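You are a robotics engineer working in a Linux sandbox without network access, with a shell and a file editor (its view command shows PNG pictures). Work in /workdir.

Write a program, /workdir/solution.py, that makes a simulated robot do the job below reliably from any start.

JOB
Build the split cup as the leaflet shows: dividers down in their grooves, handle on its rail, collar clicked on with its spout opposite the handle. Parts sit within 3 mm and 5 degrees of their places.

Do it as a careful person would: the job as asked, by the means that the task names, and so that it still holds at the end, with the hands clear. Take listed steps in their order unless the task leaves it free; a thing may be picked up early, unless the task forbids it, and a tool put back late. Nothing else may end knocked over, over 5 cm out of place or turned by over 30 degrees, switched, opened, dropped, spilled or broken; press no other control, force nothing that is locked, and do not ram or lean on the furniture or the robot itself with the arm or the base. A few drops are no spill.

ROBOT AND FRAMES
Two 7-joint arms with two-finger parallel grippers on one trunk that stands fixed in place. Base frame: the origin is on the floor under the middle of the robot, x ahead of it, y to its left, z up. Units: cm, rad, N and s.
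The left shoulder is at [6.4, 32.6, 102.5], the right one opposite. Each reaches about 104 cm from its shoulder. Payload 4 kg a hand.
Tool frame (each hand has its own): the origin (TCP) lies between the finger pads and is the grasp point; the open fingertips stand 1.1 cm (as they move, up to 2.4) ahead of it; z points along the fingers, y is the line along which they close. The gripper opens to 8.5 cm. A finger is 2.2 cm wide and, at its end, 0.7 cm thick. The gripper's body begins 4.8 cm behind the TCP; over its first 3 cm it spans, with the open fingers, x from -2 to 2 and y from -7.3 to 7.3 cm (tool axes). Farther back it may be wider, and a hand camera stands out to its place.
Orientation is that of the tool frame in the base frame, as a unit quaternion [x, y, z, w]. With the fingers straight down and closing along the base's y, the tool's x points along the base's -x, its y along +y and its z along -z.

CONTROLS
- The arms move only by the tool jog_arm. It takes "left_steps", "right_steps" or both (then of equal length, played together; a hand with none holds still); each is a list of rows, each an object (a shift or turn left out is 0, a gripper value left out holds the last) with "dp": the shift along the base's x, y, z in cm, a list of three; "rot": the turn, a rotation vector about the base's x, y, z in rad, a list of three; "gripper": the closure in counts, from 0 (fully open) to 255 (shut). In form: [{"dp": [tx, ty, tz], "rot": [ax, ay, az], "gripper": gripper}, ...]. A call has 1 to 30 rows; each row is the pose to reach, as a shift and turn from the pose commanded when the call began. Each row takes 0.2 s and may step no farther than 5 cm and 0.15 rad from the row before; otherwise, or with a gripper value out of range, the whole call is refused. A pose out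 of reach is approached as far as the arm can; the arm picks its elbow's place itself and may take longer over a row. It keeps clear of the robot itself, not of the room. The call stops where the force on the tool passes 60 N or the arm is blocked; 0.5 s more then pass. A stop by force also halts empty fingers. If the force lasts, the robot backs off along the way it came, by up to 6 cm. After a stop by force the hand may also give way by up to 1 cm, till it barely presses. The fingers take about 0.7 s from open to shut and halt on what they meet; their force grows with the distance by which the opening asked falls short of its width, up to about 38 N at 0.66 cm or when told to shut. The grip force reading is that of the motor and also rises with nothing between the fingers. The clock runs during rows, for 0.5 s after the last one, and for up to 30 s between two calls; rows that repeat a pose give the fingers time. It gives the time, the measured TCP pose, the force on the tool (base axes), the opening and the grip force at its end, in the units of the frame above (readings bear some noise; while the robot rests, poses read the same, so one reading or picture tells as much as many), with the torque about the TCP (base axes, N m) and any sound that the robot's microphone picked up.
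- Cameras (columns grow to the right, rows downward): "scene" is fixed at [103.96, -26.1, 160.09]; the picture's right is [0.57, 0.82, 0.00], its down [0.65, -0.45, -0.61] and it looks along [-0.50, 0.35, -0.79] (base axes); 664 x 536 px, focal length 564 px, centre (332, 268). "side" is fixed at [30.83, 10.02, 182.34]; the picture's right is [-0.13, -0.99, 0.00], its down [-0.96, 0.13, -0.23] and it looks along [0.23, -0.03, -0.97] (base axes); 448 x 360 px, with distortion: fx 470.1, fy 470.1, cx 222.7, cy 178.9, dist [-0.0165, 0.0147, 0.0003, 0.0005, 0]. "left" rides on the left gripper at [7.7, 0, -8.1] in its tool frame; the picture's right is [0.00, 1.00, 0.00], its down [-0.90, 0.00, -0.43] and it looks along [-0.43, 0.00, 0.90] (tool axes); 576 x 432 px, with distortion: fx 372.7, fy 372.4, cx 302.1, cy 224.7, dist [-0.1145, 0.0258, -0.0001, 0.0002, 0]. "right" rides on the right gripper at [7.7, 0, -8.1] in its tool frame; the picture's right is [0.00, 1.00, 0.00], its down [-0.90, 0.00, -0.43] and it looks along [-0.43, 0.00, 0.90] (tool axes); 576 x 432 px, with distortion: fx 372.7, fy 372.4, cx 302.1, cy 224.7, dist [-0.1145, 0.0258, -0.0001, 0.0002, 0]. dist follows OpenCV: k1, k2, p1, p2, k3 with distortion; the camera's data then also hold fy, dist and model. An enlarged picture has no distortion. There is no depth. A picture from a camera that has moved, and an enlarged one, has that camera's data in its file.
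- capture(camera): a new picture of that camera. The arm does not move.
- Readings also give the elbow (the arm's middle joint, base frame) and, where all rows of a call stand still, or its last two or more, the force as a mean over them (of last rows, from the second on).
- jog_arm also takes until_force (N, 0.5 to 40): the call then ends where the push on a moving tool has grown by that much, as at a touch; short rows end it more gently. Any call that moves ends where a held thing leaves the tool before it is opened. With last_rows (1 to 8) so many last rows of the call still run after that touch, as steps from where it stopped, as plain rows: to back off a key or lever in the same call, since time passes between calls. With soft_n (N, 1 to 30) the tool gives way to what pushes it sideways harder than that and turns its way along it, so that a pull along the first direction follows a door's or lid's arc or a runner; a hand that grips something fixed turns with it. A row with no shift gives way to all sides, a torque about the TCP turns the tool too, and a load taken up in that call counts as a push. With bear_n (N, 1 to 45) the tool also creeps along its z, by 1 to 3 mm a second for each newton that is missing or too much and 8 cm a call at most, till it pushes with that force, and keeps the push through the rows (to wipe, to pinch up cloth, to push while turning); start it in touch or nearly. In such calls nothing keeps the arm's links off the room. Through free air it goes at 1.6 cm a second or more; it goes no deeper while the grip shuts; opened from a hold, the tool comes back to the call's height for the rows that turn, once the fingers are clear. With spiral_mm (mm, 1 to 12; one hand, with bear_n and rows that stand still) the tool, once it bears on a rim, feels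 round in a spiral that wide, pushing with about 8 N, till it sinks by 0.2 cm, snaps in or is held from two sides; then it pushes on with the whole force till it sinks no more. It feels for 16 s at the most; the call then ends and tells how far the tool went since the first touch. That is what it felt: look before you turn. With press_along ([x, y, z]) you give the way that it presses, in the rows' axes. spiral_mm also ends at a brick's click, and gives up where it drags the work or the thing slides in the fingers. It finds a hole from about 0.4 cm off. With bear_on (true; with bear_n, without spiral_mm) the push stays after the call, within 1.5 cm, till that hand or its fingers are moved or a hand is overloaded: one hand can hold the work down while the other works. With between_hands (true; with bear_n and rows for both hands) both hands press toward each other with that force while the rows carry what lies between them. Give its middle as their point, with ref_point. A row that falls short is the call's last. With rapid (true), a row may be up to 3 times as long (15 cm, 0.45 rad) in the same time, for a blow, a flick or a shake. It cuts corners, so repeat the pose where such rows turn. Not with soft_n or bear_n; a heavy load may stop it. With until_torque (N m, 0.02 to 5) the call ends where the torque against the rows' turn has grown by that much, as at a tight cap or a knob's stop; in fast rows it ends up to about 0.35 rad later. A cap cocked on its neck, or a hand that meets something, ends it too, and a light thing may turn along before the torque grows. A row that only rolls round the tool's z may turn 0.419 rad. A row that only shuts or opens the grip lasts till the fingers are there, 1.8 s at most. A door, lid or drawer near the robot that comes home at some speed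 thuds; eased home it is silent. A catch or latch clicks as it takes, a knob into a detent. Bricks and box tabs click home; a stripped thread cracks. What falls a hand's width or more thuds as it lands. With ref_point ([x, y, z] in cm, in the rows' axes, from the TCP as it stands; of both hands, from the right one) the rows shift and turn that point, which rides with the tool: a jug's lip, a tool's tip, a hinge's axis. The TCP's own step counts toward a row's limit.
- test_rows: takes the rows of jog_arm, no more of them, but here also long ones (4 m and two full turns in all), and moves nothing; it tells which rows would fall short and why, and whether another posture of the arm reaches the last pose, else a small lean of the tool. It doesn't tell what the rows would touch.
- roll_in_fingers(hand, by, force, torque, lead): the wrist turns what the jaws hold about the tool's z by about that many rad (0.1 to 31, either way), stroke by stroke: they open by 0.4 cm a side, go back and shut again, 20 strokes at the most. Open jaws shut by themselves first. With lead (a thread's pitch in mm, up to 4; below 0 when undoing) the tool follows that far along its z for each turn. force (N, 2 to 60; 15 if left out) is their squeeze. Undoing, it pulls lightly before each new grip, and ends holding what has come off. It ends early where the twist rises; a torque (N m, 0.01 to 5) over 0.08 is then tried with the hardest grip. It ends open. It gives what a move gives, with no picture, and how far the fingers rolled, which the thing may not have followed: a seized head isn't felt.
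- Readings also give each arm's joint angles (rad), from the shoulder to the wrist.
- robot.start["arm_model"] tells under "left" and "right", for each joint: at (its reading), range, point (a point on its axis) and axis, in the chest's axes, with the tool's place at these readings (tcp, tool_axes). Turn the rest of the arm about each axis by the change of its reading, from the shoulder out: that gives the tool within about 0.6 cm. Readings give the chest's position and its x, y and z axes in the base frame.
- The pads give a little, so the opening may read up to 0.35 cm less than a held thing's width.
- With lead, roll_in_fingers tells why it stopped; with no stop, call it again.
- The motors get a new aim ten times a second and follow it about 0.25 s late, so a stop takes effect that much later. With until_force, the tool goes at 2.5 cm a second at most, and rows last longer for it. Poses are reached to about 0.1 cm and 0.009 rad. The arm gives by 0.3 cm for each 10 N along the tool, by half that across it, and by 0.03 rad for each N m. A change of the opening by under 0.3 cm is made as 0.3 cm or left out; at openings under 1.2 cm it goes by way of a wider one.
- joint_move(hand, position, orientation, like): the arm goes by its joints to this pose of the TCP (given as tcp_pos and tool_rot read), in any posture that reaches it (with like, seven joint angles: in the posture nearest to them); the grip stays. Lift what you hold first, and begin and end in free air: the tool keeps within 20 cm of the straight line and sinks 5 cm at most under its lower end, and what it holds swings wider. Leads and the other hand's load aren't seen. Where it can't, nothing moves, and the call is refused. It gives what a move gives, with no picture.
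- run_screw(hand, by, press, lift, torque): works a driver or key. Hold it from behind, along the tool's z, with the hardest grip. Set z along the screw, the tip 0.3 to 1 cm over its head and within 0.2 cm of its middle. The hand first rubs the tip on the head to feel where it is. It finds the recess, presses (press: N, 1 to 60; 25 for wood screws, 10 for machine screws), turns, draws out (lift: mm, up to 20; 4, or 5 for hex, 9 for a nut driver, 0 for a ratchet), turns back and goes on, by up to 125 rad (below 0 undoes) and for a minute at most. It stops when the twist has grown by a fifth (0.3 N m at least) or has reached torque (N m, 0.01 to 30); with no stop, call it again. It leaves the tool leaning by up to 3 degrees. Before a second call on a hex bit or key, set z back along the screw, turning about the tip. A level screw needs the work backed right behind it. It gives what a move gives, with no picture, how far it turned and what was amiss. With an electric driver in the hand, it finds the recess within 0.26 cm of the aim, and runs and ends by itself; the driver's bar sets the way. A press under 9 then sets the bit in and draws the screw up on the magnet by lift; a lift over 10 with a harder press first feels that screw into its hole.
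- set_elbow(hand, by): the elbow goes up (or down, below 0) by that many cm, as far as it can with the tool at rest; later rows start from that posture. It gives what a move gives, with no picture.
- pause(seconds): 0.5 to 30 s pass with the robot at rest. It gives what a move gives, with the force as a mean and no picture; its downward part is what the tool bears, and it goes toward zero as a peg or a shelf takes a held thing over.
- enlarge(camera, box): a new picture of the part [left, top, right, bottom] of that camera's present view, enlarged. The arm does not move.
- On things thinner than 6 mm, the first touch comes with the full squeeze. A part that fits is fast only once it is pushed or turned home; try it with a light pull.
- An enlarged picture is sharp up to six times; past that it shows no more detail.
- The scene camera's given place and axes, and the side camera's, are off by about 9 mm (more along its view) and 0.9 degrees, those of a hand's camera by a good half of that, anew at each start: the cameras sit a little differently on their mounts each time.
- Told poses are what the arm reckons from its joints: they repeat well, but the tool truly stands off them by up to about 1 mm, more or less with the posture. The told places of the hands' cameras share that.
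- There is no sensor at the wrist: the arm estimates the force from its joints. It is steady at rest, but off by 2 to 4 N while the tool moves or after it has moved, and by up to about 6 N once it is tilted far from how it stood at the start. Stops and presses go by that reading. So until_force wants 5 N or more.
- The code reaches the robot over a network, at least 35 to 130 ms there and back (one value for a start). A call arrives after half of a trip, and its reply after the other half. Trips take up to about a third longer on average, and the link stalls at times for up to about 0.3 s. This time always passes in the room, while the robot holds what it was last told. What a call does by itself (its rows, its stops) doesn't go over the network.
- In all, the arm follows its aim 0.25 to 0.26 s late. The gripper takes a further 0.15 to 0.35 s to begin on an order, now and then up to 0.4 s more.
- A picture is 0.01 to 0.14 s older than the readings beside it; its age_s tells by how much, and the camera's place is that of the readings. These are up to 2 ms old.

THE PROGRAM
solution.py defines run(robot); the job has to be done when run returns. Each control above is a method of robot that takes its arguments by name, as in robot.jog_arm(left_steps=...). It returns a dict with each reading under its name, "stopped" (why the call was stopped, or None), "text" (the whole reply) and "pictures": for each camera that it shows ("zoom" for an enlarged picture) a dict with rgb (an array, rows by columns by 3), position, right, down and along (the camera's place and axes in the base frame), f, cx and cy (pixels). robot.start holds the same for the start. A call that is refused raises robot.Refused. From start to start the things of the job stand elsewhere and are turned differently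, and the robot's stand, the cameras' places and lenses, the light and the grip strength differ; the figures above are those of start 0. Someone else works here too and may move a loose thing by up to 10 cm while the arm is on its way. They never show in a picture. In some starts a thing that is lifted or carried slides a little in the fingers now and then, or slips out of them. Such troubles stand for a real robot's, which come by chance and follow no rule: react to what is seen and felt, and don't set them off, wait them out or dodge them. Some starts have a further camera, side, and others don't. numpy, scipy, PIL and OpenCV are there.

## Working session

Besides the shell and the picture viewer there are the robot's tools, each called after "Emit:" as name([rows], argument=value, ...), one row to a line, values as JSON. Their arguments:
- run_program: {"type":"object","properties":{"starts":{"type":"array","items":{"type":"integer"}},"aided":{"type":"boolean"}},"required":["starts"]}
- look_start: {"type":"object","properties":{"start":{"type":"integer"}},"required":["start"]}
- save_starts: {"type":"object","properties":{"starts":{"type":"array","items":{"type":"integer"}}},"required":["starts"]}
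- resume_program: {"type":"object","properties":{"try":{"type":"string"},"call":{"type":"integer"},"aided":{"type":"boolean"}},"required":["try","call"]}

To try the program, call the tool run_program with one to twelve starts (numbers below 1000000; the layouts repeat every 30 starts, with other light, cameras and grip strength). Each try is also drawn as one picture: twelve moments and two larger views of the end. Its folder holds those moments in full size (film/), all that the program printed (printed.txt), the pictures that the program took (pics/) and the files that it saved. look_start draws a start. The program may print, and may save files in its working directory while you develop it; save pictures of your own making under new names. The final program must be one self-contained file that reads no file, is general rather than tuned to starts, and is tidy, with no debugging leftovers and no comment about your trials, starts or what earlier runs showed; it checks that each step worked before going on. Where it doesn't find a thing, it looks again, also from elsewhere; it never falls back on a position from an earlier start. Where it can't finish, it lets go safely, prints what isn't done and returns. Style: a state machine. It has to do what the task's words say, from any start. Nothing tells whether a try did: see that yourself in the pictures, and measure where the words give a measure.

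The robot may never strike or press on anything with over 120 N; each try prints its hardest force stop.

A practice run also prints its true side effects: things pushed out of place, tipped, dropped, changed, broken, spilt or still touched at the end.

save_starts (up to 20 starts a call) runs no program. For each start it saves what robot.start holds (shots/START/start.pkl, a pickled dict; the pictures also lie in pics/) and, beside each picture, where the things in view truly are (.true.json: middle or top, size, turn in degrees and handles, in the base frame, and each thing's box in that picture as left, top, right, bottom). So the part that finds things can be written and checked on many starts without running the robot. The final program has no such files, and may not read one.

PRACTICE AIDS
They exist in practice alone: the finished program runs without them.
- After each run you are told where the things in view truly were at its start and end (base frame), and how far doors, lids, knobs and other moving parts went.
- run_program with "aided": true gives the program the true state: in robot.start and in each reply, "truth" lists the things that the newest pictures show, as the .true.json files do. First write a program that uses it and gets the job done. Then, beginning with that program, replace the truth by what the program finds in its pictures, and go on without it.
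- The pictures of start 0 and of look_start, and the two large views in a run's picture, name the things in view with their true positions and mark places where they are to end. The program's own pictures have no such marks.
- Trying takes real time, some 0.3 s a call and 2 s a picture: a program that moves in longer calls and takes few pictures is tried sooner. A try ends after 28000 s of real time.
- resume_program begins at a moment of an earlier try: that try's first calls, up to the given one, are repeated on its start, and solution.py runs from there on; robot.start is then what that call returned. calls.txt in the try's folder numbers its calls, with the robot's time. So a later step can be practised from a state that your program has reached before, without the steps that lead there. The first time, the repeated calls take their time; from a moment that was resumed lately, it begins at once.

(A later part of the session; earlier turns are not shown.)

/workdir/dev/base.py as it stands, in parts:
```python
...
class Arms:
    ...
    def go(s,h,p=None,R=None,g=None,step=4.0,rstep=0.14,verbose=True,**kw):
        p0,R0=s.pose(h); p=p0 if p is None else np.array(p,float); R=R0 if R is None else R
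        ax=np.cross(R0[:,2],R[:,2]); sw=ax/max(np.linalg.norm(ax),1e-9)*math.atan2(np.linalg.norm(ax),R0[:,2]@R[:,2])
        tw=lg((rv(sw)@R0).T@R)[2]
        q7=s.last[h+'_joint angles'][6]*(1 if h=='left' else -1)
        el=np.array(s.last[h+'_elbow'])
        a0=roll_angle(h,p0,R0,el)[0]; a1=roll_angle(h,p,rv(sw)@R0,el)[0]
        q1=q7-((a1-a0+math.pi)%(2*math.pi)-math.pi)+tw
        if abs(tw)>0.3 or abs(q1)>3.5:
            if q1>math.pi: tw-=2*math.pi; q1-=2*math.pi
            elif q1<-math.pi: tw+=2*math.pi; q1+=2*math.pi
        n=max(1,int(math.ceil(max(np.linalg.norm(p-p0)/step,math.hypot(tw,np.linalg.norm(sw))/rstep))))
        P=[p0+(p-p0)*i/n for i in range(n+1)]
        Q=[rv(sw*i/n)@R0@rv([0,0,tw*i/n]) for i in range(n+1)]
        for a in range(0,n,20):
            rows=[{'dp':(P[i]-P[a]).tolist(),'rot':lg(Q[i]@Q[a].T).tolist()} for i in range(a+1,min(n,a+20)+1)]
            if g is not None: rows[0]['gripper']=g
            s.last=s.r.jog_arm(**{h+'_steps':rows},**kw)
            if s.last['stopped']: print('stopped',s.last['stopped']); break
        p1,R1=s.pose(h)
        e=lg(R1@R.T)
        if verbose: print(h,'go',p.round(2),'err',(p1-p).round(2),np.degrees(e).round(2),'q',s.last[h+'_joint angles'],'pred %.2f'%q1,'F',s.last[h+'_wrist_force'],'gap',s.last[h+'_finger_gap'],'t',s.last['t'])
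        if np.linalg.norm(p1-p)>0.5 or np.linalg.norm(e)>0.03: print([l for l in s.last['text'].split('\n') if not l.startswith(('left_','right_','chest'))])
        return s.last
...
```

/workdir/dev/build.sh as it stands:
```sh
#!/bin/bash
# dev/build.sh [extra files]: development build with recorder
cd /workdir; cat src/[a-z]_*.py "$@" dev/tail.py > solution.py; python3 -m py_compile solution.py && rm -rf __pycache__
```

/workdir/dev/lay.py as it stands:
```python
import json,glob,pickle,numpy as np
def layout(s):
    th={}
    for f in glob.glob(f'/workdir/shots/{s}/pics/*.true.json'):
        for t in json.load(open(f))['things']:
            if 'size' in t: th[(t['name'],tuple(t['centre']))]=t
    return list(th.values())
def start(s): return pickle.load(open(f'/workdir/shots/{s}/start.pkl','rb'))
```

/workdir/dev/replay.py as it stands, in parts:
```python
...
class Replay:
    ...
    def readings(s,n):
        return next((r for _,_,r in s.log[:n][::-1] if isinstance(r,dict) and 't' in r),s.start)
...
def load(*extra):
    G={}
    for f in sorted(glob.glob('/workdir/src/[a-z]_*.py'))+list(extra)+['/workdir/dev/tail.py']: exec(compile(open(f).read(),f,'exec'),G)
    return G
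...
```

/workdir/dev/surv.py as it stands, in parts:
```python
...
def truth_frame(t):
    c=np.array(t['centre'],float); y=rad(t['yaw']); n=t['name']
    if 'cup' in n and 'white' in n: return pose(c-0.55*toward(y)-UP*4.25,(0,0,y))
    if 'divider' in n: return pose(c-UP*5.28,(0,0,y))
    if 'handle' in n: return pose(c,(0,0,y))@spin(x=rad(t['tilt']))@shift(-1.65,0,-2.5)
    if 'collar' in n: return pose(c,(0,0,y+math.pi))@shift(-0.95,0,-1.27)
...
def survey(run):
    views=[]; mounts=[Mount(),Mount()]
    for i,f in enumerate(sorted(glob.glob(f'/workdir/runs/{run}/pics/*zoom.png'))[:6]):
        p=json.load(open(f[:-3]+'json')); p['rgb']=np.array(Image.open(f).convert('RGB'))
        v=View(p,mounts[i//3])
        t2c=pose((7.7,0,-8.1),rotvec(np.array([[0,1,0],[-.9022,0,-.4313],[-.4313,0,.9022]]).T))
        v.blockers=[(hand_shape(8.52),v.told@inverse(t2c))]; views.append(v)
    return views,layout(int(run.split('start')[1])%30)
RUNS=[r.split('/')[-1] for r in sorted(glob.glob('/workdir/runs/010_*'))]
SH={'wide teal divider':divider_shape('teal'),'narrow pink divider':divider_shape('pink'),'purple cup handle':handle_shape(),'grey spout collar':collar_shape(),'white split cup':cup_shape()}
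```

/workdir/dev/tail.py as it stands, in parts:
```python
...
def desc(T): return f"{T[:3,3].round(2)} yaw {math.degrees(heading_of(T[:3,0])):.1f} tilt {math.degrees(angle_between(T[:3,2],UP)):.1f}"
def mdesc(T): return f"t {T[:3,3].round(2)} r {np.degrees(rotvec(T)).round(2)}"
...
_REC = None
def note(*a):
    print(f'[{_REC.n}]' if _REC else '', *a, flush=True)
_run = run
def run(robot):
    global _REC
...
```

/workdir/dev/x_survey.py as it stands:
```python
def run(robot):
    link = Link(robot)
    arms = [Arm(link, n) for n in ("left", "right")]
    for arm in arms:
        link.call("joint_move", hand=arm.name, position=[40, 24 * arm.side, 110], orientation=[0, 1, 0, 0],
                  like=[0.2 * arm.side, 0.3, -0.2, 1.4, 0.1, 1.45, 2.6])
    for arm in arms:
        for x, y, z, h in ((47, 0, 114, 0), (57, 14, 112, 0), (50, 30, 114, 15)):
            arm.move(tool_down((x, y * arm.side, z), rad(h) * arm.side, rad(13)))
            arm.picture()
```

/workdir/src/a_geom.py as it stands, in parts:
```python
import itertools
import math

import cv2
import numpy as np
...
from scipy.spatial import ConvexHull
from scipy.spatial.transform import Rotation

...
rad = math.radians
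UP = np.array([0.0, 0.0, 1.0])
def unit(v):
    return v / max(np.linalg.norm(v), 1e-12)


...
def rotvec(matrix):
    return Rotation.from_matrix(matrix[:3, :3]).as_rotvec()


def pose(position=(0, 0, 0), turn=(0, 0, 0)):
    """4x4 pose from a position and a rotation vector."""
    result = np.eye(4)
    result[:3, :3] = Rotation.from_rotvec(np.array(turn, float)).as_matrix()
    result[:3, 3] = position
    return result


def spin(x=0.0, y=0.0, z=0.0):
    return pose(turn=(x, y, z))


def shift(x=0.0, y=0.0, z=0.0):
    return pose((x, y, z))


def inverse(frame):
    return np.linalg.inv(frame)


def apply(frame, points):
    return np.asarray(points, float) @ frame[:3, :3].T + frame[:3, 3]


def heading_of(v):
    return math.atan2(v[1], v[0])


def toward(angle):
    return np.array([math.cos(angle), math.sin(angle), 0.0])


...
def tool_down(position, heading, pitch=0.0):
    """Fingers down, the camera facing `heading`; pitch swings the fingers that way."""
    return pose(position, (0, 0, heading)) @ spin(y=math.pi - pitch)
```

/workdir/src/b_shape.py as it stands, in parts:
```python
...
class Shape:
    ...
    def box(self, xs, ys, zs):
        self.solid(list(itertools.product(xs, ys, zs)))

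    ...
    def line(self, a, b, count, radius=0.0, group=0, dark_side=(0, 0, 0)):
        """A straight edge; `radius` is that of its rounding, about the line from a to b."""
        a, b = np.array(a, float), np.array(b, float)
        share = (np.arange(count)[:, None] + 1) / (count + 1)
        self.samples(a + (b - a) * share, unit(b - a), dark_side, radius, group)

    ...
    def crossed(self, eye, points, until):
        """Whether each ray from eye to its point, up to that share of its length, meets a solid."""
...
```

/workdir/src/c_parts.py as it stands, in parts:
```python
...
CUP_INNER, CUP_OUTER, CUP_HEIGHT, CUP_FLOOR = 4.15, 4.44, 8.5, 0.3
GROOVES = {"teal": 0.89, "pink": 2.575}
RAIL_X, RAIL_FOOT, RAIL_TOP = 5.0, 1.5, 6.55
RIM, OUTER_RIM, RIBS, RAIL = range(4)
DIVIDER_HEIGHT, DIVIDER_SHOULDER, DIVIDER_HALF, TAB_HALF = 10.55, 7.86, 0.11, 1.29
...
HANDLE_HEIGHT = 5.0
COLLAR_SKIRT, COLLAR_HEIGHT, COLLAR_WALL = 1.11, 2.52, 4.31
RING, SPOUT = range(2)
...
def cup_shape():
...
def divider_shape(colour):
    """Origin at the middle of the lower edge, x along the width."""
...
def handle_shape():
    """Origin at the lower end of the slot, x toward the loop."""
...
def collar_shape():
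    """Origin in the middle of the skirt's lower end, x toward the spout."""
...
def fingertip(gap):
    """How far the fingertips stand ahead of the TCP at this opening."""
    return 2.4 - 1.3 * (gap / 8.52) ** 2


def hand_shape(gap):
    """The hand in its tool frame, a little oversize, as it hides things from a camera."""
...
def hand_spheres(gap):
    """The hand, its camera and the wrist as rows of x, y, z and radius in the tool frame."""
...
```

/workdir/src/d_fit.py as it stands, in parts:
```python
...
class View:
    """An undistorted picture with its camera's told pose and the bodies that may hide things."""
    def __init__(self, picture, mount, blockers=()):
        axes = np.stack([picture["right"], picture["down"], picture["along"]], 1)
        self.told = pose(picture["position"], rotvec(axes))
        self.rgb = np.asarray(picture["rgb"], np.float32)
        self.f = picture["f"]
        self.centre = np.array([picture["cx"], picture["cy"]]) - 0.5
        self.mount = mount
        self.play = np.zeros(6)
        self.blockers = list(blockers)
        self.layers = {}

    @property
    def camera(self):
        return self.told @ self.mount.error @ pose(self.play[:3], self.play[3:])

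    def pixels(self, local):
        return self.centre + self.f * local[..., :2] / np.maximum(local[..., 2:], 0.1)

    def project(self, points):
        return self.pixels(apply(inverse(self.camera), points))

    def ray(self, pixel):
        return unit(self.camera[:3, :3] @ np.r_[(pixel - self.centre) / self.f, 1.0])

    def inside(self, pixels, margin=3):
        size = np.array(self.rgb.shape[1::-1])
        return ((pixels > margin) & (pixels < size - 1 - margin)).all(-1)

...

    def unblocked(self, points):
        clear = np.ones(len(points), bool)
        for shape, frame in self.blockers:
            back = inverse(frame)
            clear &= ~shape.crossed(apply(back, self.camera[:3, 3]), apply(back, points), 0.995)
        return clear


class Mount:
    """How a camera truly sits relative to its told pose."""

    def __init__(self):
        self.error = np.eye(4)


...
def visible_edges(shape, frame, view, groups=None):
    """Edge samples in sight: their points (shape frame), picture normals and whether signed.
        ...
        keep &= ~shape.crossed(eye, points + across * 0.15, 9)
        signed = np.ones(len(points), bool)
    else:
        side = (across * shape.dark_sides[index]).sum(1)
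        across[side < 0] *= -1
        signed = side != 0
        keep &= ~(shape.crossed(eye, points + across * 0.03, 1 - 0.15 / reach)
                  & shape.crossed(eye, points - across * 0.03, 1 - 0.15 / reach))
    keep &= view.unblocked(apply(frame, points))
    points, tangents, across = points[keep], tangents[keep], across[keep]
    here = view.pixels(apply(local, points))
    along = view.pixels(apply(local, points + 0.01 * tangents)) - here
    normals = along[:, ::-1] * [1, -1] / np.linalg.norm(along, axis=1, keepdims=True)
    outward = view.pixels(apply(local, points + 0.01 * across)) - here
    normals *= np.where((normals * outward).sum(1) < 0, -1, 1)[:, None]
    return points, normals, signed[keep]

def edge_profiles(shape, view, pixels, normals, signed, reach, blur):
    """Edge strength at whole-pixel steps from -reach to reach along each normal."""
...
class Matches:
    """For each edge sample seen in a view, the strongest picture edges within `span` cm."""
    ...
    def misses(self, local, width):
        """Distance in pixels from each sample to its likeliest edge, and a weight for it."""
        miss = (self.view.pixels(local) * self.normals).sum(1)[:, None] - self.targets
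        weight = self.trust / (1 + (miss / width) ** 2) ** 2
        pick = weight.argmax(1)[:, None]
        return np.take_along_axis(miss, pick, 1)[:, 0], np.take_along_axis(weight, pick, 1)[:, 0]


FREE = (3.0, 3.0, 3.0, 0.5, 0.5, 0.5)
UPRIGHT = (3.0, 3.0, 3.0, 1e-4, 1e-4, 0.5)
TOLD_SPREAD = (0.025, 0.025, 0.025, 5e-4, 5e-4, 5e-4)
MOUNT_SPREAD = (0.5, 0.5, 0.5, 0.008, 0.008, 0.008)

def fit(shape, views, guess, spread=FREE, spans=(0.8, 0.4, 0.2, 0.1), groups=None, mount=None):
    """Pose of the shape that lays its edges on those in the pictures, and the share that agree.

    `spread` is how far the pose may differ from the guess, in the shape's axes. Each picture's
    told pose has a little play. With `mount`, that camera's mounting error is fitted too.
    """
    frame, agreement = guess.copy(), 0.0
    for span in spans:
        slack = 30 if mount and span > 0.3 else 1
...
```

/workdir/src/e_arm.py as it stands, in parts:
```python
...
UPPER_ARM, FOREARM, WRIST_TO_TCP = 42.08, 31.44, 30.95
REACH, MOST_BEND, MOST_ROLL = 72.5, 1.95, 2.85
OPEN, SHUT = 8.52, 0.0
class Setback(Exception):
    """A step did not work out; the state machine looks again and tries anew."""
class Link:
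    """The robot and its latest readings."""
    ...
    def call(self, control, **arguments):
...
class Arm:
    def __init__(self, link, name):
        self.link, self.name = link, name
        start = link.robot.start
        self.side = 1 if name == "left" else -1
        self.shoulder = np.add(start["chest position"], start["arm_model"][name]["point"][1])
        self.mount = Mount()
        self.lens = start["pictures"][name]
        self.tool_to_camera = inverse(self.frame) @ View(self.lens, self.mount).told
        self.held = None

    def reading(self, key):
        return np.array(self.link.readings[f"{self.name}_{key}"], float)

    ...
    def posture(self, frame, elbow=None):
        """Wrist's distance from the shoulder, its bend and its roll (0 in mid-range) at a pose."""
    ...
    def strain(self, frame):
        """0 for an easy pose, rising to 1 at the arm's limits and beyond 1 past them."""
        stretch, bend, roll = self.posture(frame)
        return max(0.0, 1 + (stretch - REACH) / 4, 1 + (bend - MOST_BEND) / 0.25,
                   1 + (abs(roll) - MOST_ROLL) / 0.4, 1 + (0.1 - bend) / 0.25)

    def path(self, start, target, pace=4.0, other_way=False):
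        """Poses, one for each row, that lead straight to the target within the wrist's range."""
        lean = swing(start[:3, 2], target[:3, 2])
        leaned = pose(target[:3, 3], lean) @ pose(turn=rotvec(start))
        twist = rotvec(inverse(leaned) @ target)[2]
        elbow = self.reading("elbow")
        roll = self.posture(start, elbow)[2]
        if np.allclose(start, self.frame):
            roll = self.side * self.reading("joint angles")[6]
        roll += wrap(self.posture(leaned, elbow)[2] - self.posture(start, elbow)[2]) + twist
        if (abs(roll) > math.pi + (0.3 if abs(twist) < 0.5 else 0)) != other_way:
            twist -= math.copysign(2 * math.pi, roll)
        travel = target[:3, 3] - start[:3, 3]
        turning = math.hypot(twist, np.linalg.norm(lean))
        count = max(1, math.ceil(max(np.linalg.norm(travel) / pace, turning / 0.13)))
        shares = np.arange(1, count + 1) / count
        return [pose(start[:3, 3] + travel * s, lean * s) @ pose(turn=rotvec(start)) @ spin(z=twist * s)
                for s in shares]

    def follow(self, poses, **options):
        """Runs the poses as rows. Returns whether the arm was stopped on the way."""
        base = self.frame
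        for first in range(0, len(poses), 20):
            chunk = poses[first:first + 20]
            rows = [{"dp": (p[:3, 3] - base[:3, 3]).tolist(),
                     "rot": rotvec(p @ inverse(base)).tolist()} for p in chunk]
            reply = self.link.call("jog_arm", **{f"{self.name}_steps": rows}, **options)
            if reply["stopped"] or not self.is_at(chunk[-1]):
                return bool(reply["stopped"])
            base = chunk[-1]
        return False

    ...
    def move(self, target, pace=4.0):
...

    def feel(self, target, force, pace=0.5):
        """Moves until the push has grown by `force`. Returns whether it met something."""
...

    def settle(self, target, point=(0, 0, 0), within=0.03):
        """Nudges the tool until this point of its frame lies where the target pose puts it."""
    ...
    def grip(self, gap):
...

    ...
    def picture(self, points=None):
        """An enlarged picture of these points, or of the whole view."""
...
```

View /tmp/m.png

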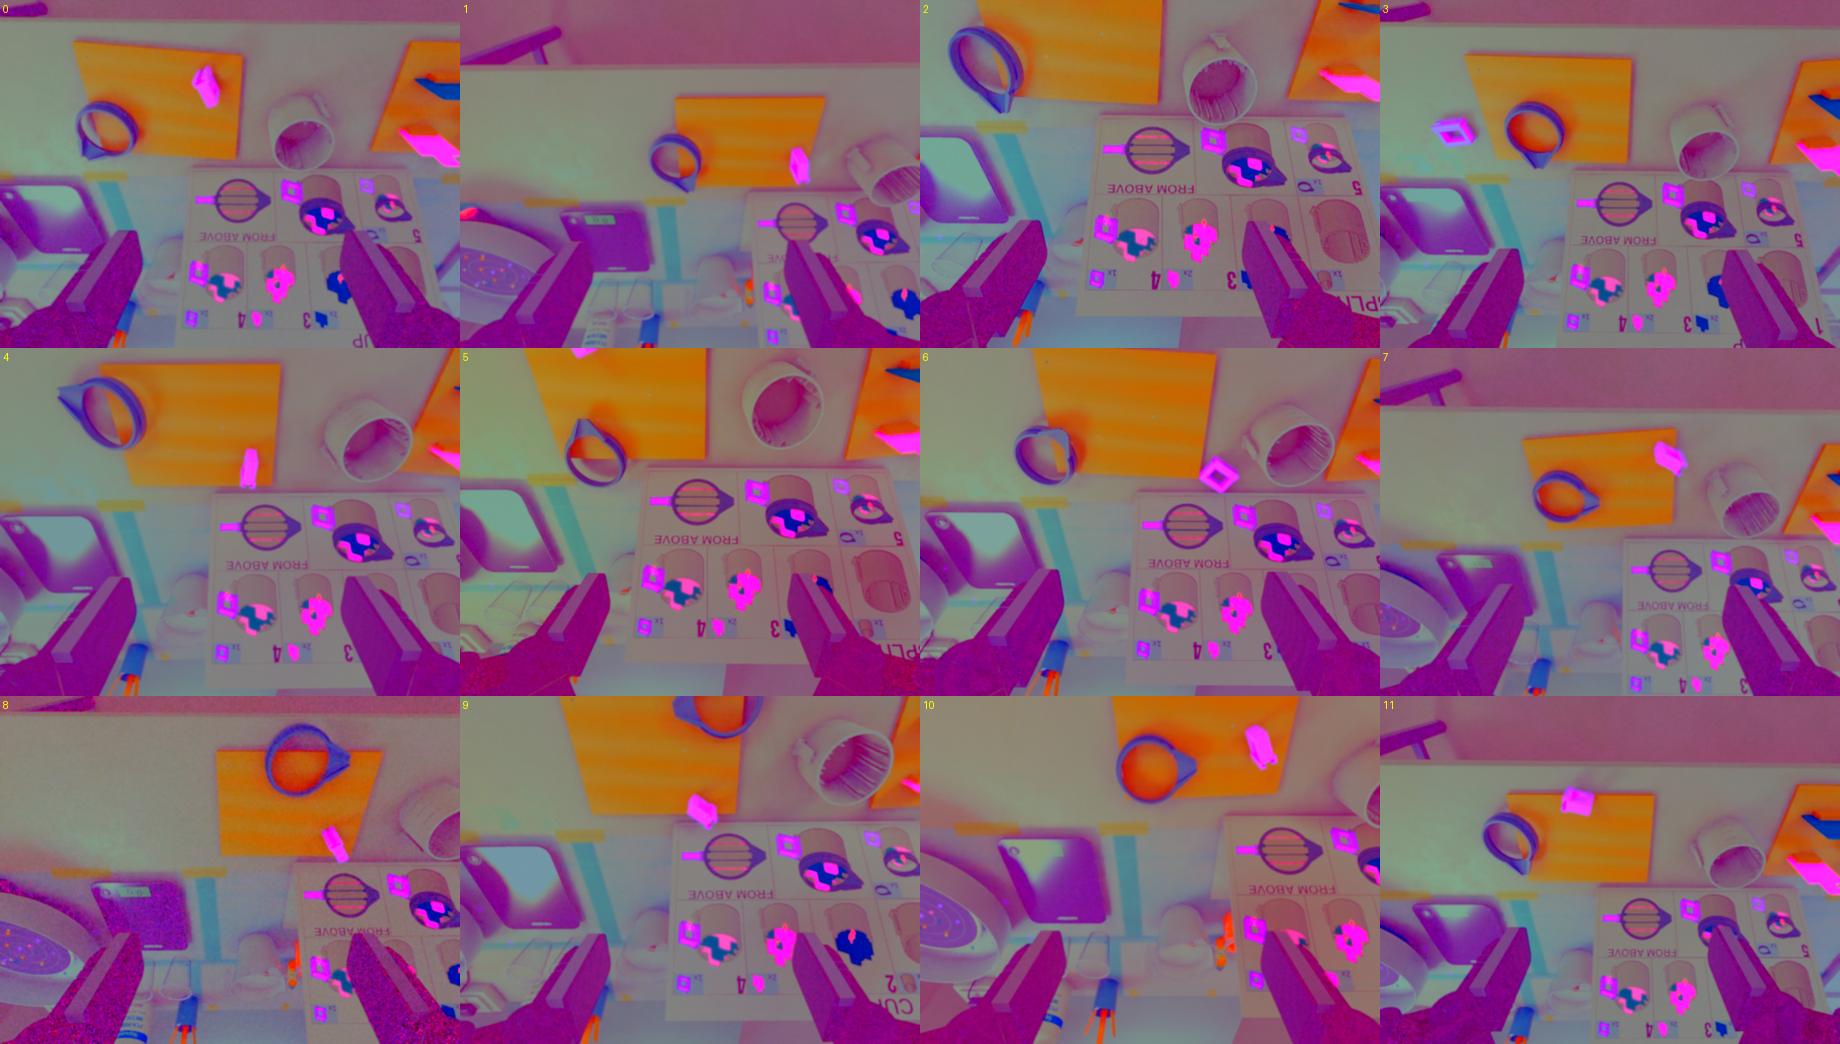

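```bash
cd /workdir && git init -q 2>/dev/null; mv src/e_arm.py src/f_arm.py && cat > src/e_find.py <<'E'
# ---------------------------------------------------------------- finding things

def tint_mask(view, tint):
    """The pixels of a colour, judged against the white of the table."""
    if "tints" not in view.layers:
        logs = np.log(cv2.GaussianBlur(view.rgb, (0, 0), 0.8) + 4)
        light = logs.mean(2)
        pale = (light > np.percentile(light, 55)) & (np.ptp(logs, axis=2) < 0.35) & (light < 5.5)
        if view.mount.white is None:
            view.mount.white = np.median(logs[pale], 0)
        view.layers["tints"] = logs - view.mount.white
    logs = view.layers["tints"]
    red, blue, light = logs[..., 0] - logs[..., 1], logs[..., 2] - logs[..., 1], logs.mean(2)
    if tint == "teal":
        mask = (red < -0.33) & (blue > -0.1) & (blue < 0.35)
    elif tint == "pink":
        mask = (red > 0.55) & (blue > 0.1) & (red > blue)
    elif tint == "purple":
        mask = (blue > 0.35) & (blue > red + 0.2) & (red > -0.05)
    elif tint == "grey":
        mask = (blue - red > 0.04) & (np.abs(red + 0.1) < 0.12) & (light < -0.25) & (light > -1.9)
        mask = ndimage.binary_opening(ndimage.binary_closing(mask, iterations=1), iterations=1)
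    else:
        mask = (blue - red < -0.3) & (blue < -0.15)
    return mask


def open_pixels(view):
    """The pixels in which the camera's own fingers are not in the way."""
    if "open" not in view.layers:
        mask = np.ones(view.rgb.shape[:2], np.uint8)
        shape, frame = view.blockers[0]
        for corners in shape.solids:
            local = apply(inverse(view.camera) @ frame, corners)
            if local[:, 2].min() > 0.5:
                cv2.fillConvexPoly(mask, cv2.convexHull(view.pixels(local).astype(np.int32)), 0)
        view.layers["open"] = cv2.erode(mask, np.ones((15, 15), np.uint8)).astype(np.float32)
    return view.layers["open"]


class Grid:
    """Square cells over a level area; the first index runs along x."""

    def __init__(self, low, high, cell):
        self.low, self.cell = np.array(low[:2], float), cell
        self.size = np.ceil((np.array(high[:2]) - self.low) / cell).astype(int) + 1
        self.x, self.y = self.low[:, None, None] + cell * np.indices(self.size)

    def warp(self, view, image, z):
        """What the view shows of the level plane at height z; 0 outside the picture."""
        cells = np.array([[0, self.cell, self.low[0]], [self.cell, 0, self.low[1]], [0, 0, z], [0, 0, 1]])
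        lens = np.array([[view.f, 0, view.centre[0]], [0, view.f, view.centre[1]], [0, 0, 1]])
        return cv2.warpPerspective(image, lens @ (inverse(view.camera) @ cells)[:3], self.size[::-1],
                                   flags=cv2.INTER_LINEAR | cv2.WARP_INVERSE_MAP)

    def blend(self, views, images, z, doubt):
        """The mean over the views that see each cell, less where few of them do."""
        total = sum(self.warp(v, image * open_pixels(v), z) for v, image in zip(views, images))
        return total / (sum(self.warp(v, open_pixels(v), z) for v in views) + doubt)

    def peak(self, score):
        index = np.unravel_index(score.argmax(), score.shape)
        return float(score[index]), self.x[index], self.y[index]


def find_leaflet(pairs):
    """The sloping plane of the leaflet's print as (normal toward the robot, offset), or None."""
    sift, points = cv2.SIFT_create(), []
    for pair in pairs:
        (marks_a, codes_a), (marks_b, codes_b) = [
            sift.detectAndCompute(v.rgb.mean(2).astype(np.uint8), open_pixels(v).astype(np.uint8))
            for v in pair]
        if min(len(marks_a), len(marks_b)) < 2:
            continue
        eye_a, eye_b = (view.camera[:3, 3] for view in pair)
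        for best, second in cv2.BFMatcher().knnMatch(codes_a, codes_b, k=2):
            rays = np.c_[pair[0].ray(marks_a[best.queryIdx].pt), -pair[1].ray(marks_b[best.trainIdx].pt)]
            depth = np.linalg.lstsq(rays, eye_b - eye_a, rcond=None)[0]
            meets = np.linalg.norm(rays @ depth - (eye_b - eye_a)) < 0.5 and 15 < depth[0] < 100
            if best.distance < 0.8 * second.distance and meets:
                points.append(eye_a + rays[:, 0] * depth[0])
    if len(points) < 25:
        return None
    points, chance, inliers = np.array(points), np.random.default_rng(0), []
    for a, b, c in points[chance.integers(len(points), size=(3000, 3))]:
        normal = unit(np.cross(b - a, c - a))
        if abs(normal[0]) > 0.6:
            inliers = max(inliers, points[np.abs((points - a) @ normal) < 0.7], key=len)
    if len(inliers) < 25:
        return None
    middle = inliers.mean(0)
    normal = np.linalg.svd(inliers - middle, full_matrices=False)[2][2]
    normal *= -np.sign(normal[0])
    return normal, -normal @ middle


def find_rim(views, grid, heights):
    """Score and middle of the likeliest ring of the cup's size that is darker inside."""
    reach = round(CUP_INNER / grid.cell) + 4
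    offsets = np.indices((2 * reach + 1,) * 2) - reach
    radii = np.maximum(np.hypot(*offsets), 1)
    ring = np.exp(-0.5 * ((radii * grid.cell - CUP_INNER) / 0.3) ** 2)
    kernels = (offsets / radii * ring / ring.sum()).astype(np.float32)
    greys = [np.log(cv2.GaussianBlur(view.rgb.mean(2), (0, 0), 1.0) + 4) for view in views]
    found = []
    for z in heights:
        slopes, seen = 0, 0
        for view, grey in zip(views, greys):
            valid = ndimage.minimum_filter(grid.warp(view, open_pixels(view), z), 5)
            slope = np.array(np.gradient(cv2.GaussianBlur(grid.warp(view, grey, z), (0, 0), 1.0)))
            slopes = slopes + valid * slope / (np.hypot(*slope) + 0.05)
            seen = seen + valid
        score = sum(cv2.filter2D(s / (seen + 1), -1, k) for s, k in zip(slopes, kernels))
        value, x, y = grid.peak(score)
        found.append((value, np.array([x, y, z])))
    return max(found, key=lambda entry: entry[0])


def find_table_edge(views, grid, z):
    """The x of the long line where the picture turns lighter toward the things."""
    slopes = []
    for view in views:
        valid = ndimage.minimum_filter(grid.warp(view, open_pixels(view), z), 5) > 0.99
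        slope = np.gradient(grid.warp(view, np.log(view.rgb[..., 2] + 4), z), axis=0)
        slopes.append(np.percentile(np.where(valid, slope, 0), 40, axis=1))
    strength = np.sum(np.maximum(slopes, 0), 0)
    return grid.x[np.flatnonzero(strength > 0.35 * strength.max())[-1], 0]


def search(shape, tint, rests, views, grid, allowed=True):
    """Resting poses, best first with their scores, at which the shape's edges meet colour borders.

    `rests` are the ways of lying about the grid's origin; each is tried at every turn and cell.
    """
    middle = np.r_[grid.x.mean(), grid.y.mean(), rests[0][2, 3]]
    nearness = []
    for view in views:
        mask = tint_mask(view, tint)
        border = mask & ~ndimage.binary_erosion(mask, border_value=1)
        width = 1.3 * grid.cell * view.f / np.linalg.norm(middle - view.camera[:3, 3])
        distance = cv2.distanceTransform((~border).astype(np.uint8), cv2.DIST_L2, 3)
        nearness.append(1 / (1 + (np.minimum(distance, 500) / width) ** 2))
    points = shape.points[::max(1, len(shape.points) // 80)]
    pad, levels, found = math.ceil(np.linalg.norm(points, axis=1).max() / grid.cell) + 1, {}, []
    wide = Grid(grid.low - pad * grid.cell, grid.low + (grid.size + pad) * grid.cell, grid.cell)
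    for rest, turn in itertools.product(rests, np.arange(0, 2 * math.pi, rad(10))):
        frame, score = spin(z=turn) @ rest, np.zeros(grid.size, np.float32)
        for x, y, z in np.round(apply(frame, points) / grid.cell).astype(int) + (pad, pad, 0):
            if z not in levels:
                levels[z] = wide.blend(views, nearness, z * grid.cell, doubt=0.5)
            score += levels[z][x:x + grid.size[0], y:y + grid.size[1]]
        value, x, y = grid.peak(score * allowed / len(points))
        found.append((value, shift(x, y) @ frame))
    return sorted(found, key=lambda entry: -entry[0])


E
python3 - <<'E'
s=open('/workdir/src/d_fit.py').read()
s=s.replace('''    """How a camera truly sits relative to its told pose."""

    def __init__(self):
        self.error = np.eye(4)
''','''    """How a camera truly sits relative to its told pose, and how it sees white."""

    def __init__(self):
        self.error = np.eye(4)
        self.white = None
''')
open('/workdir/src/d_fit.py','w').write(s)
E
sed -i 's/\[a-e\]_/[a-f]_/' dev/lib.py
cat > /tmp/a.py <<'E'
import sys; sys.path.insert(0,'/workdir/dev')
from surv import *
def centred(shape,R):
    c=apply(R,shape.corners()); m=(c.min(0)+c.max(0))/2
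    return shift(-m[0],-m[1],-c[:,2].min())@R
ims=[]
for run in RUNS:
    views,T=survey(run); t0=time.time()
    L=find_leaflet([(views[0],views[1]),(views[1],views[2]),(views[3],views[4]),(views[4],views[5])])
    n,d=L; foot=-(d+n[2]*76)/n[0]; t1=time.time()
    sc,rim=find_rim(views,Grid((40,-50),(foot,50),0.25),np.arange(78,92,1.0)); t2=time.time()
    tab=rim[2]-8.5
    cup=truth_frame([t for t in T if 'white' in t['name']][0])
    edge=find_table_edge(views,Grid((35,rim[1]-30),(rim[0]-5,rim[1]+30),0.4),tab)
    print(run,'leaf',n.round(2),'foot %.1f'%foot,'rim %.2f'%sc,(rim-cup[:3,3]-UP*8.5).round(1),'edge %.1f'%edge,'foot-edge %.1f'%(foot-edge),'t %.1f %.1f'%(t1-t0,t2-t1))
    g=Grid((edge,-58),(foot,58),0.5); items=[]
    for name,tint in (('wide teal divider','teal'),('narrow pink divider','pink'),('purple cup handle','purple'),('grey spout collar','grey')):
        sh=SH[name]; t0=time.time(); al=np.ones(g.size); out=[]
        rests=[shift(z=tab+.6)@centred(sh,R) for R in ([np.eye(4),spin(x=math.pi/2)] if tint!='grey' else [np.eye(4)])]
        for k in range(3 if 'div' in name else 2):
            v,F=search(sh,tint,rests,views,g,al)[0]
            c=apply(F,sh.corners().mean(0)); al=al*(np.hypot(g.x-c[0],g.y-c[1])>5)
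            tt=min([truth_frame(t) for t in T if t['name']==name],key=lambda G:np.linalg.norm(apply(G,sh.corners().mean(0))-c))
            out.append('%.2f %.1f %.0f'%(v,np.linalg.norm(apply(tt,sh.corners().mean(0))-c),np.degrees(np.linalg.norm(rotvec(inverse(tt)@F)))))
        print('    ',tint,' | '.join(out),'t %.1f'%(time.time()-t0))
E
python3 /tmp/a.py
```

```text
010_start63 leaf [-0.86  0.    0.52] foot 76.9 rim 0.39 [-0.2  0.1 -0.5] edge 53.8 foot-edge 23.1 t 0.6 0.2
     teal 0.69 0.9 1 | 0.68 1.0 1 | 0.49 7.0 59 t 0.7
     pink 0.68 1.0 1 | 0.66 1.2 1 | 0.45 8.4 101 t 0.6
     purple 0.67 0.9 3 | 0.37 22.4 157 t 0.3
     grey 0.67 0.9 164 | 0.34 10.6 164 t 0.2
010_start65 leaf [-0.87  0.03  0.49] foot 83.2 rim 0.32 [ 1.3 -0.4 -0.5] edge 60.2 foot-edge 23.0 t 0.5 0.3
     teal 0.66 2.2 5 | 0.64 1.6 5 | 0.60 7.0 115 t 0.8
     pink 0.66 2.1 5 | 0.59 2.2 5 | 0.50 10.0 102 t 0.6
     purple 0.63 1.3 171 | 0.44 4.5 171 t 0.3
     grey 0.70 1.8 144 | 0.37 6.0 66 t 0.3
010_start70 leaf [-0.85  0.05  0.52] foot 67.2 rim 0.29 [-0.  -0.7 -1.5] edge 45.0 foot-edge 22.2 t 0.6 0.2
     teal 0.65 2.3 179 | 0.61 2.1 1 | 0.43 7.3 121 t 0.8
     pink 0.64 2.1 1 | 0.62 2.2 1 | 0.34 9.6 101 t 0.6
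     purple 0.52 2.1 4 | 0.28 6.6 141 t 0.3
     grey 0.62 2.1 7 | 0.39 5.2 47 t 0.3
010_start72 leaf [-0.88  0.05  0.47] foot 78.7 rim 0.36 [ 0.8 -0.1 -1.5] edge 54.6 foot-edge 24.1 t 0.5 0.3
     teal 0.67 2.2 5 | 0.63 2.2 5 | 0.57 7.3 55 t 0.8
     pink 0.64 2.1 175 | 0.64 2.2 5 | 0.47 10.0 98 t 0.6
     purple 0.69 1.6 102 | 0.47 3.3 133 t 0.3
     grey 0.66 2.3 173 | 0.35 26.0 93 t 0.3
010_start76 leaf [-0.86  0.04  0.5 ] foot 71.9 rim 0.38 [ 0.4  0.1 -0.5] edge 49.8 foot-edge 22.1 t 0.5 0.2
     teal 0.68 1.5 5 | 0.64 1.4 5 | 0.53 6.5 135 t 0.8
     pink 0.67 1.1 5 | 0.65 1.6 5 | 0.43 9.0 102 t 0.6
     purple 0.62 1.4 1 | 0.37 3.5 9 t 0.3
     grey 0.62 0.8 3 | 0.33 4.8 47 t 0.3
010_start78 leaf [-0.87  0.    0.5 ] foot 68.7 rim 0.48 [ 0.6  0.1 -1.5] edge 45.0 foot-edge 23.7 t 0.5 0.2
     teal 0.68 2.3 6 | 0.62 2.0 6 | 0.46 5.0 124 t 0.7
     pink 0.71 2.3 6 | 0.71 2.2 176 | 0.41 4.6 144 t 0.6
     purple 0.65 2.0 6 | 0.46 31.9 154 t 0.3
     grey 0.70 2.3 9 | 0.28 21.2 99 t 0.2
010_start79 leaf [-0.85  0.06  0.53] foot 72.1 rim 0.40 [ 0.5  0.1 -1.5] edge 49.8 foot-edge 22.3 t 0.5 0.2
     teal 0.69 2.0 177 | 0.67 2.0 177 | 0.49 7.1 117 t 0.8
     pink 0.67 2.0 3 | 0.65 2.0 177 | 0.43 9.7 99 t 0.6
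     purple 0.66 2.3 174 | 0.42 2.8 156 t 0.3
     grey 0.67 1.9 5 | 0.33 9.5 15 t 0.2
010_start81 leaf [-0.88 -0.03  0.48] foot 81.9 rim 0.39 [ 0.5 -0.4  0.5] edge 59.4 foot-edge 22.5 t 0.5 0.3
     teal 0.68 0.7 180 | 0.67 0.8 0 | 0.56 6.4 50 t 0.8
     pink 0.65 0.7 0 | 0.62 0.7 0 | 0.44 8.0 97 t 0.6
     purple 0.63 1.3 152 | 0.32 4.4 158 t 0.3
     grey 0.67 0.7 70 | 0.32 5.0 120 t 0.3
010_start82 leaf [-0.87  0.    0.49] foot 79.5 rim 0.38 [ 0.9  0.2 -1.5] edge 55.0 foot-edge 24.5 t 0.5 0.3
     teal 0.66 2.3 1 | 0.65 2.1 1 | 0.57 7.3 61 t 0.8
     pink 0.65 2.5 1 | 0.63 2.3 1 | 0.47 10.1 109 t 0.6
     purple 0.63 2.1 5 | 0.49 16.2 145 t 0.3
     grey 0.63 2.2 4 | 0.26 4.0 24 t 0.3
010_start84 leaf [-0.88 -0.    0.48] foot 69.1 rim 0.44 [ 1.   0.2 -1.5] edge 45.0 foot-edge 24.1 t 0.6 0.2
     teal 0.69 2.4 3 | 0.66 2.2 3 | 0.47 5.1 137 t 0.8
     pink 0.70 2.2 3 | 0.65 2.1 3 | 0.40 10.0 99 t 0.6
     purple 0.68 2.3 164 | 0.45 14.6 54 t 0.3
     grey 0.67 2.0 2 | 0.24 5.5 38 t 0.3
010_start87 leaf [-0.86  0.02  0.51] foot 68.4 rim 0.30 [ 1.3 -0.4 -2.5] edge 44.6 foot-edge 23.8 t 0.6 0.2
     teal 0.59 3.1 179 | 0.57 3.2 179 | 0.41 7.6 111 t 0.8
     pink 0.60 3.3 171 | 0.58 3.0 1 | 0.36 6.1 29 t 0.6
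     purple 0.52 2.9 9 | 0.28 20.2 29 t 0.3
     grey 0.61 3.4 10 | 0.29 20.9 90 t 0.2
010_start89 leaf [-0.87 -0.    0.5 ] foot 83.5 rim 0.38 [ 0.8 -0.8 -0.5] edge 60.2 foot-edge 23.3 t 0.5 0.3
     teal 0.69 1.2 180 | 0.68 1.2 180 | 0.56 7.1 120 t 0.7
     pink 0.67 1.2 0 | 0.65 1.6 0 | 0.42 9.0 104 t 0.6
     purple 0.62 1.3 6 | 0.42 29.5 104 t 0.3
     grey 0.63 1.7 6 | 0.34 5.9 36 t 0.3
```

```bash
cd /workdir && python3 - <<'E'
s=open('src/d_fit.py').read()
s=s.replace('''        self.play = np.zeros(6)
        self.blockers = list(blockers)
''','''        self.play = np.zeros(6)
        self.looseness = 1.0
        self.blockers = list(blockers)
''')
s=s.replace('''    def unblocked(self, points):
        clear = np.ones(len(points), bool)
        for shape, frame in self.blockers:
            back = inverse(frame)
            clear &= ~shape.crossed(apply(back, self.camera[:3, 3]), apply(back, points), 0.995)
        return clear

''','''    def unblocked(self, points, owner):
        return in_sight(self.camera[:3, 3], points, [b for b in self.blockers if b[0] is not owner])


def in_sight(eye, points, bodies):
    """Whether each point is clear of all (shape, frame) bodies as seen from the eye."""
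    clear = np.ones(len(points), bool)
    for shape, frame in bodies:
        back = inverse(frame)
        clear &= ~shape.crossed(apply(back, eye), apply(back, points), 0.995)
    return clear

''')
s=s.replace("keep &= view.unblocked(apply(frame, points))","keep &= view.unblocked(apply(frame, points), shape)")
a=s.index('def fit(')
s=s[:a]+'''def fit(shape, views, guess, spread=FREE, spans=(0.8, 0.4, 0.2, 0.1), groups=None, pivot=None,
        mount=None, register=False):
    """Pose of the shape that lays its edges on those in the pictures, and the share that agree.

    `spread` is how far the pose may differ from the guess, along and about the axes of `pivot`
    (a frame in the shape). Each picture's told pose has a little play, which `register` keeps.
    With `mount`, that camera's mounting error is fitted too.
    """
    pivot = np.eye(4) if pivot is None else pivot
    frame, agreement = guess @ pivot, 0.0
    for span in spans:
        slack = np.repeat([30 if mount and span > 0.3 else 1, 1], 3)
        told = [TOLD_SPREAD * slack * view.looseness for view in views]
        firmness = np.concatenate([spread, MOUNT_SPREAD] + told) ** -2.0
        found = [Matches(shape, frame @ inverse(pivot), view, span, groups) for view in views]
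        for narrowing in (0.7, 0.5, 0.35, 0.25, 0.25):
            drift = inverse(guess @ pivot) @ frame
            error = mount.error if mount else np.eye(4)
            state = np.concatenate([drift[:3, 3], rotvec(drift), error[:3, 3], rotvec(error)]
                                   + [view.play for view in views])
            matrix, slope = np.diag(firmness), firmness * state
            agreeing = seen = 0
            for k, match in enumerate(found):
                if len(match.points) == 0:
                    continue
                points = apply(inverse(pivot), match.points)
                to_camera = inverse(match.view.camera) @ frame
                local = apply(to_camera, points)
                miss, weight = match.misses(local, max(1.2, narrowing * span * match.scale))
                agreeing += (np.abs(miss) < max(1.3, 0.04 * match.scale)).sum()
                seen += len(miss)
                by_point = np.c_[match.normals, -(match.normals * local[:, :2]).sum(1) / local[:, 2]]
                by_point *= match.view.f / local[:, 2:]
                by_shift = by_point @ to_camera[:3, :3]
                by_camera = -np.c_[by_point, np.cross(local, by_point)]
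                rows = np.zeros((len(miss), len(state)))
                rows[:, :6] = np.c_[by_shift, np.cross(points, by_shift)]
                rows[:, 6:12] = by_camera * (match.view.mount is mount)
                rows[:, 12 + 6 * k:18 + 6 * k] = by_camera
                matrix += rows.T @ (rows * weight[:, None])
                slope += rows.T @ (miss * weight)
            step = -np.linalg.solve(matrix, slope)
            frame = frame @ pose(step[:3], step[3:6])
            for view, change in zip(views, step[12:].reshape(-1, 6)):
                view.play = view.play + change
            if mount:
                mount.error = mount.error @ pose(step[6:9], step[9:12])
            agreement = agreeing / max(seen, 20 * len(views))
    for view in views:
        if register:
            view.told, view.looseness = view.camera @ inverse(view.mount.error), 0.3
        view.play = np.zeros(6)
    return frame @ inverse(pivot), agreement


def edge_score(shape, frame, views, groups=None, blur=1.0):
    """Mean edge strength under the visible edges of the shape at this pose."""
    values = [np.zeros(1)]
    for view in views:
        points, normals, signed = visible_edges(shape, frame, view, groups)
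        if len(points):
            pixels = view.project(apply(frame, points))
            strength = edge_profiles(shape, view, pixels, normals, signed, 0, blur)
            values.append(np.sqrt(strength[:, 0]))
    return np.concatenate(values).mean()


def best_turn(shape, frame, views, groups, turns, blur=1.5):
    """The pose, turned about its own z, at which these edges show most strongly."""
    return max((frame @ spin(z=turn) for turn in turns),
               key=lambda turned: edge_score(shape, turned, views, groups, blur))


'''
open('src/d_fit.py','w').write(s)
E
cat > src/g_things.py <<'E'
# ---------------------------------------------------------------- the things of the job

@dataclass
class Grasp:
    """A tool pose in a thing's frame; `held` is that pose once the fingers have squared it."""

    frame: np.ndarray
    held: np.ndarray
    width: float
    opening: float
    cost: float


def grasps_at(point, closing, approach, width, opening, depth, pitches, leans=(0,), cost=0.0):
    """Grasps whose fingertips go `depth` past the point, pitched about the closing line."""
    result = []
    for flip, pitch, lean in itertools.product((1, -1), pitches, leans):
        y, z = flip * np.array(closing, float), np.array(approach, float)
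        pad = pose(point, rotvec(np.c_[np.cross(y, z), y, z]))
        tool = spin(y=rad(pitch)) @ shift(z=depth - fingertip(width))
        result.append(Grasp(pad @ spin(x=rad(lean)) @ tool, pad @ tool, width, opening,
                            cost + (pitch / 20) ** 2 + (lean / 4) ** 2))
    return result


@dataclass(eq=False)
class Thing:
    name: str
    tint: str
    shape: Shape
    grasps: list
    seat: np.ndarray = None  # its place in the cup's frame
    entry: float = 0.0  # how far above its seat it first meets the cup
    twins: tuple = (np.eye(4),)  # the turns that leave it looking the same
    lies: tuple = (np.eye(4),)  # the ways in which it can rest, standing first
    presses: list = None  # tool poses, as grasps, that push it home
    frame: np.ndarray = None  # where it was last seen
    seated: bool = False

    def __post_init__(self):
        corners = self.shape.corners()
        self.middle = (corners.min(0) + corners.max(0)) / 2
        self.box = np.array(list(itertools.product(*zip(corners.min(0), corners.max(0)))))
        self.outline = self.shape.points[::max(1, len(self.shape.points) // 60)]

    @property
    def centre(self):
        return apply(self.frame, self.middle)

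    def resting(self, turned, z):
        """The pose, turned like this, that is centred on the origin and rests at height z."""
        x, y, _ = apply(turned, self.middle)
        return shift(-x, -y, z - apply(turned, self.shape.corners())[:, 2].min()) @ turned

    def turn_between(self, a, b):
        return min(np.linalg.norm(rotvec(inverse(a) @ b @ twin)) for twin in self.twins)


def make_cup():
    grasps = []
    for angle in (90, 75, 105, -90, -75, -105):
        out = toward(rad(angle))
        grasps += grasps_at(out * 4.25 + UP * (CUP_HEIGHT - 1), out, -UP, 0.4, 2.4, 1.3,
                            (0, 12, -12, 24, -24), cost=abs(abs(angle) - 90) / 30)
    return Thing("cup", "white", cup_shape(), grasps)


def make_divider(colour, side):
    top = UP * DIVIDER_HEIGHT
    grasps = grasps_at(top - UP * 0.9, (0, 1, 0), -UP, 2 * DIVIDER_HALF, 2.0, 0.9,
                       (0, 10, -10, 20, -20, 28, -28), (0, 3, -3))
    presses = grasps_at(top, (1, 0, 0), -UP, SHUT, SHUT, 0, (0,))
    presses += grasps_at(top, (0, 1, 0), -UP, SHUT, SHUT, 0, (0,), cost=1)
    return Thing(f"{colour} divider", colour, divider_shape(colour), grasps,
                 seat=shift(y=side * GROOVES[colour], z=CUP_FLOOR), entry=CUP_HEIGHT - CUP_FLOOR,
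                 twins=(np.eye(4), spin(z=math.pi)), lies=(np.eye(4), spin(x=math.pi / 2)),
                 presses=presses)


def make_handle():
    grasps = grasps_at((2.3, 0, 3.9), (0, 1, 0), -UP, 1.6, 3.4, 1.3,
                       (0, 10, -10, 20, -20, 30, -30), (0, 5, -5, 10, -10))
    grasps += grasps_at((1.65, 0, 3.8), (1, 0, 0), -UP, 4.2, 6.0, 1.0, (0, 15, -15, 30, -30), cost=1)
    for side, slant in itertools.product((1, -1), (25, 35, 45, 55, 65)):
        approach = np.array([0, -side * math.sin(rad(slant)), -math.cos(rad(slant))])
        grasps += grasps_at((1.65, 0, 3.0) - approach * 0.9, (1, 0, 0), approach, 4.2, 5.6, 0.6, (0,),
                            cost=2 + abs(slant - 45) / 20)
    over = shift(z=HANDLE_HEIGHT) @ spin(x=math.pi)
    presses = grasps_at((0.55, 0, HANDLE_HEIGHT), (1, 0, 0), -UP, SHUT, SHUT, 0, (0,), (0, 8, -8))
    return Thing("handle", "purple", handle_shape(), grasps, seat=shift(RAIL_X, 0, RAIL_FOOT),
                 entry=RAIL_TOP - RAIL_FOOT, twins=(np.eye(4), over),
                 lies=(np.eye(4), spin(x=math.pi / 2)), presses=presses)


def make_collar():
    grasps, presses = [], []
    for angle in (180, 160, 200, 140, 220, 120, 240, 60, 300):
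        out = toward(rad(angle))
        for pitch in (0, 10, -10, 20, -20):
            point = out * 4.24 + UP * (1.85 + 1.1 * math.sin(rad(abs(pitch))))
            grasps += grasps_at(point, out, -UP, 0.45, 1.7, 0.5, (pitch,), cost=abs(angle - 180) / 60)
    for angle in (90, 70, 110):
        presses += grasps_at(UP * COLLAR_HEIGHT, toward(rad(angle)), -UP, 7.9, 7.9, 0, (0, 8, -8),
                             cost=abs(angle - 90) / 20)
    return Thing("collar", "grey", collar_shape(), grasps, entry=COLLAR_SKIRT, presses=presses,
                 seat=shift(z=CUP_HEIGHT - COLLAR_SKIRT) @ spin(z=math.pi))


E
cat > src/h_bench.py <<'E'
# ---------------------------------------------------------------- the bench: what stands where

BOARD_THICKNESS, LEAFLET_HEIGHT = 0.9, 29.0
SIGHT = np.array([-math.sin(rad(21)), 0.0, math.cos(rad(21))])


class Bench:
    """The table and all on it, and moves and viewpoints that keep clear of them."""

    def __init__(self, link):
        self.arms = [Arm(link, "left"), Arm(link, "right")]
        self.cup, self.handle, self.collar = make_cup(), make_handle(), make_collar()
        self.dividers = [make_divider(colour, side) for colour in GROOVES for side in (1, -1)]
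        self.parts = self.dividers + [self.handle, self.collar]
        self.table = self.edge = self.leaflet = self.grid = self.wood = None
        self.slots = []

    def other(self, arm):
        return self.arms[arm is self.arms[0]]

    def bodies(self, but=()):
        things = [t for t in [self.cup] + self.parts if t.frame is not None and t not in but]
        return [(thing.shape, thing.frame) for thing in things] + self.slots

    def set_cup(self, frame):
        self.cup.frame = frame
        for part in self.parts:
            if part.seated:
                part.frame = frame @ part.seat

    def floor(self, points):
        """The height of the table, or of a board on it, under each point."""
        if self.wood is None:
            return self.table + BOARD_THICKNESS
        cells = np.round((points[:, :2] - self.grid.low) / self.grid.cell).astype(int)
        cells = np.clip(cells, 0, self.grid.size - 1)
        return self.table + BOARD_THICKNESS * self.wood[cells[:, 0], cells[:, 1]]

    def room(self, points, but=()):
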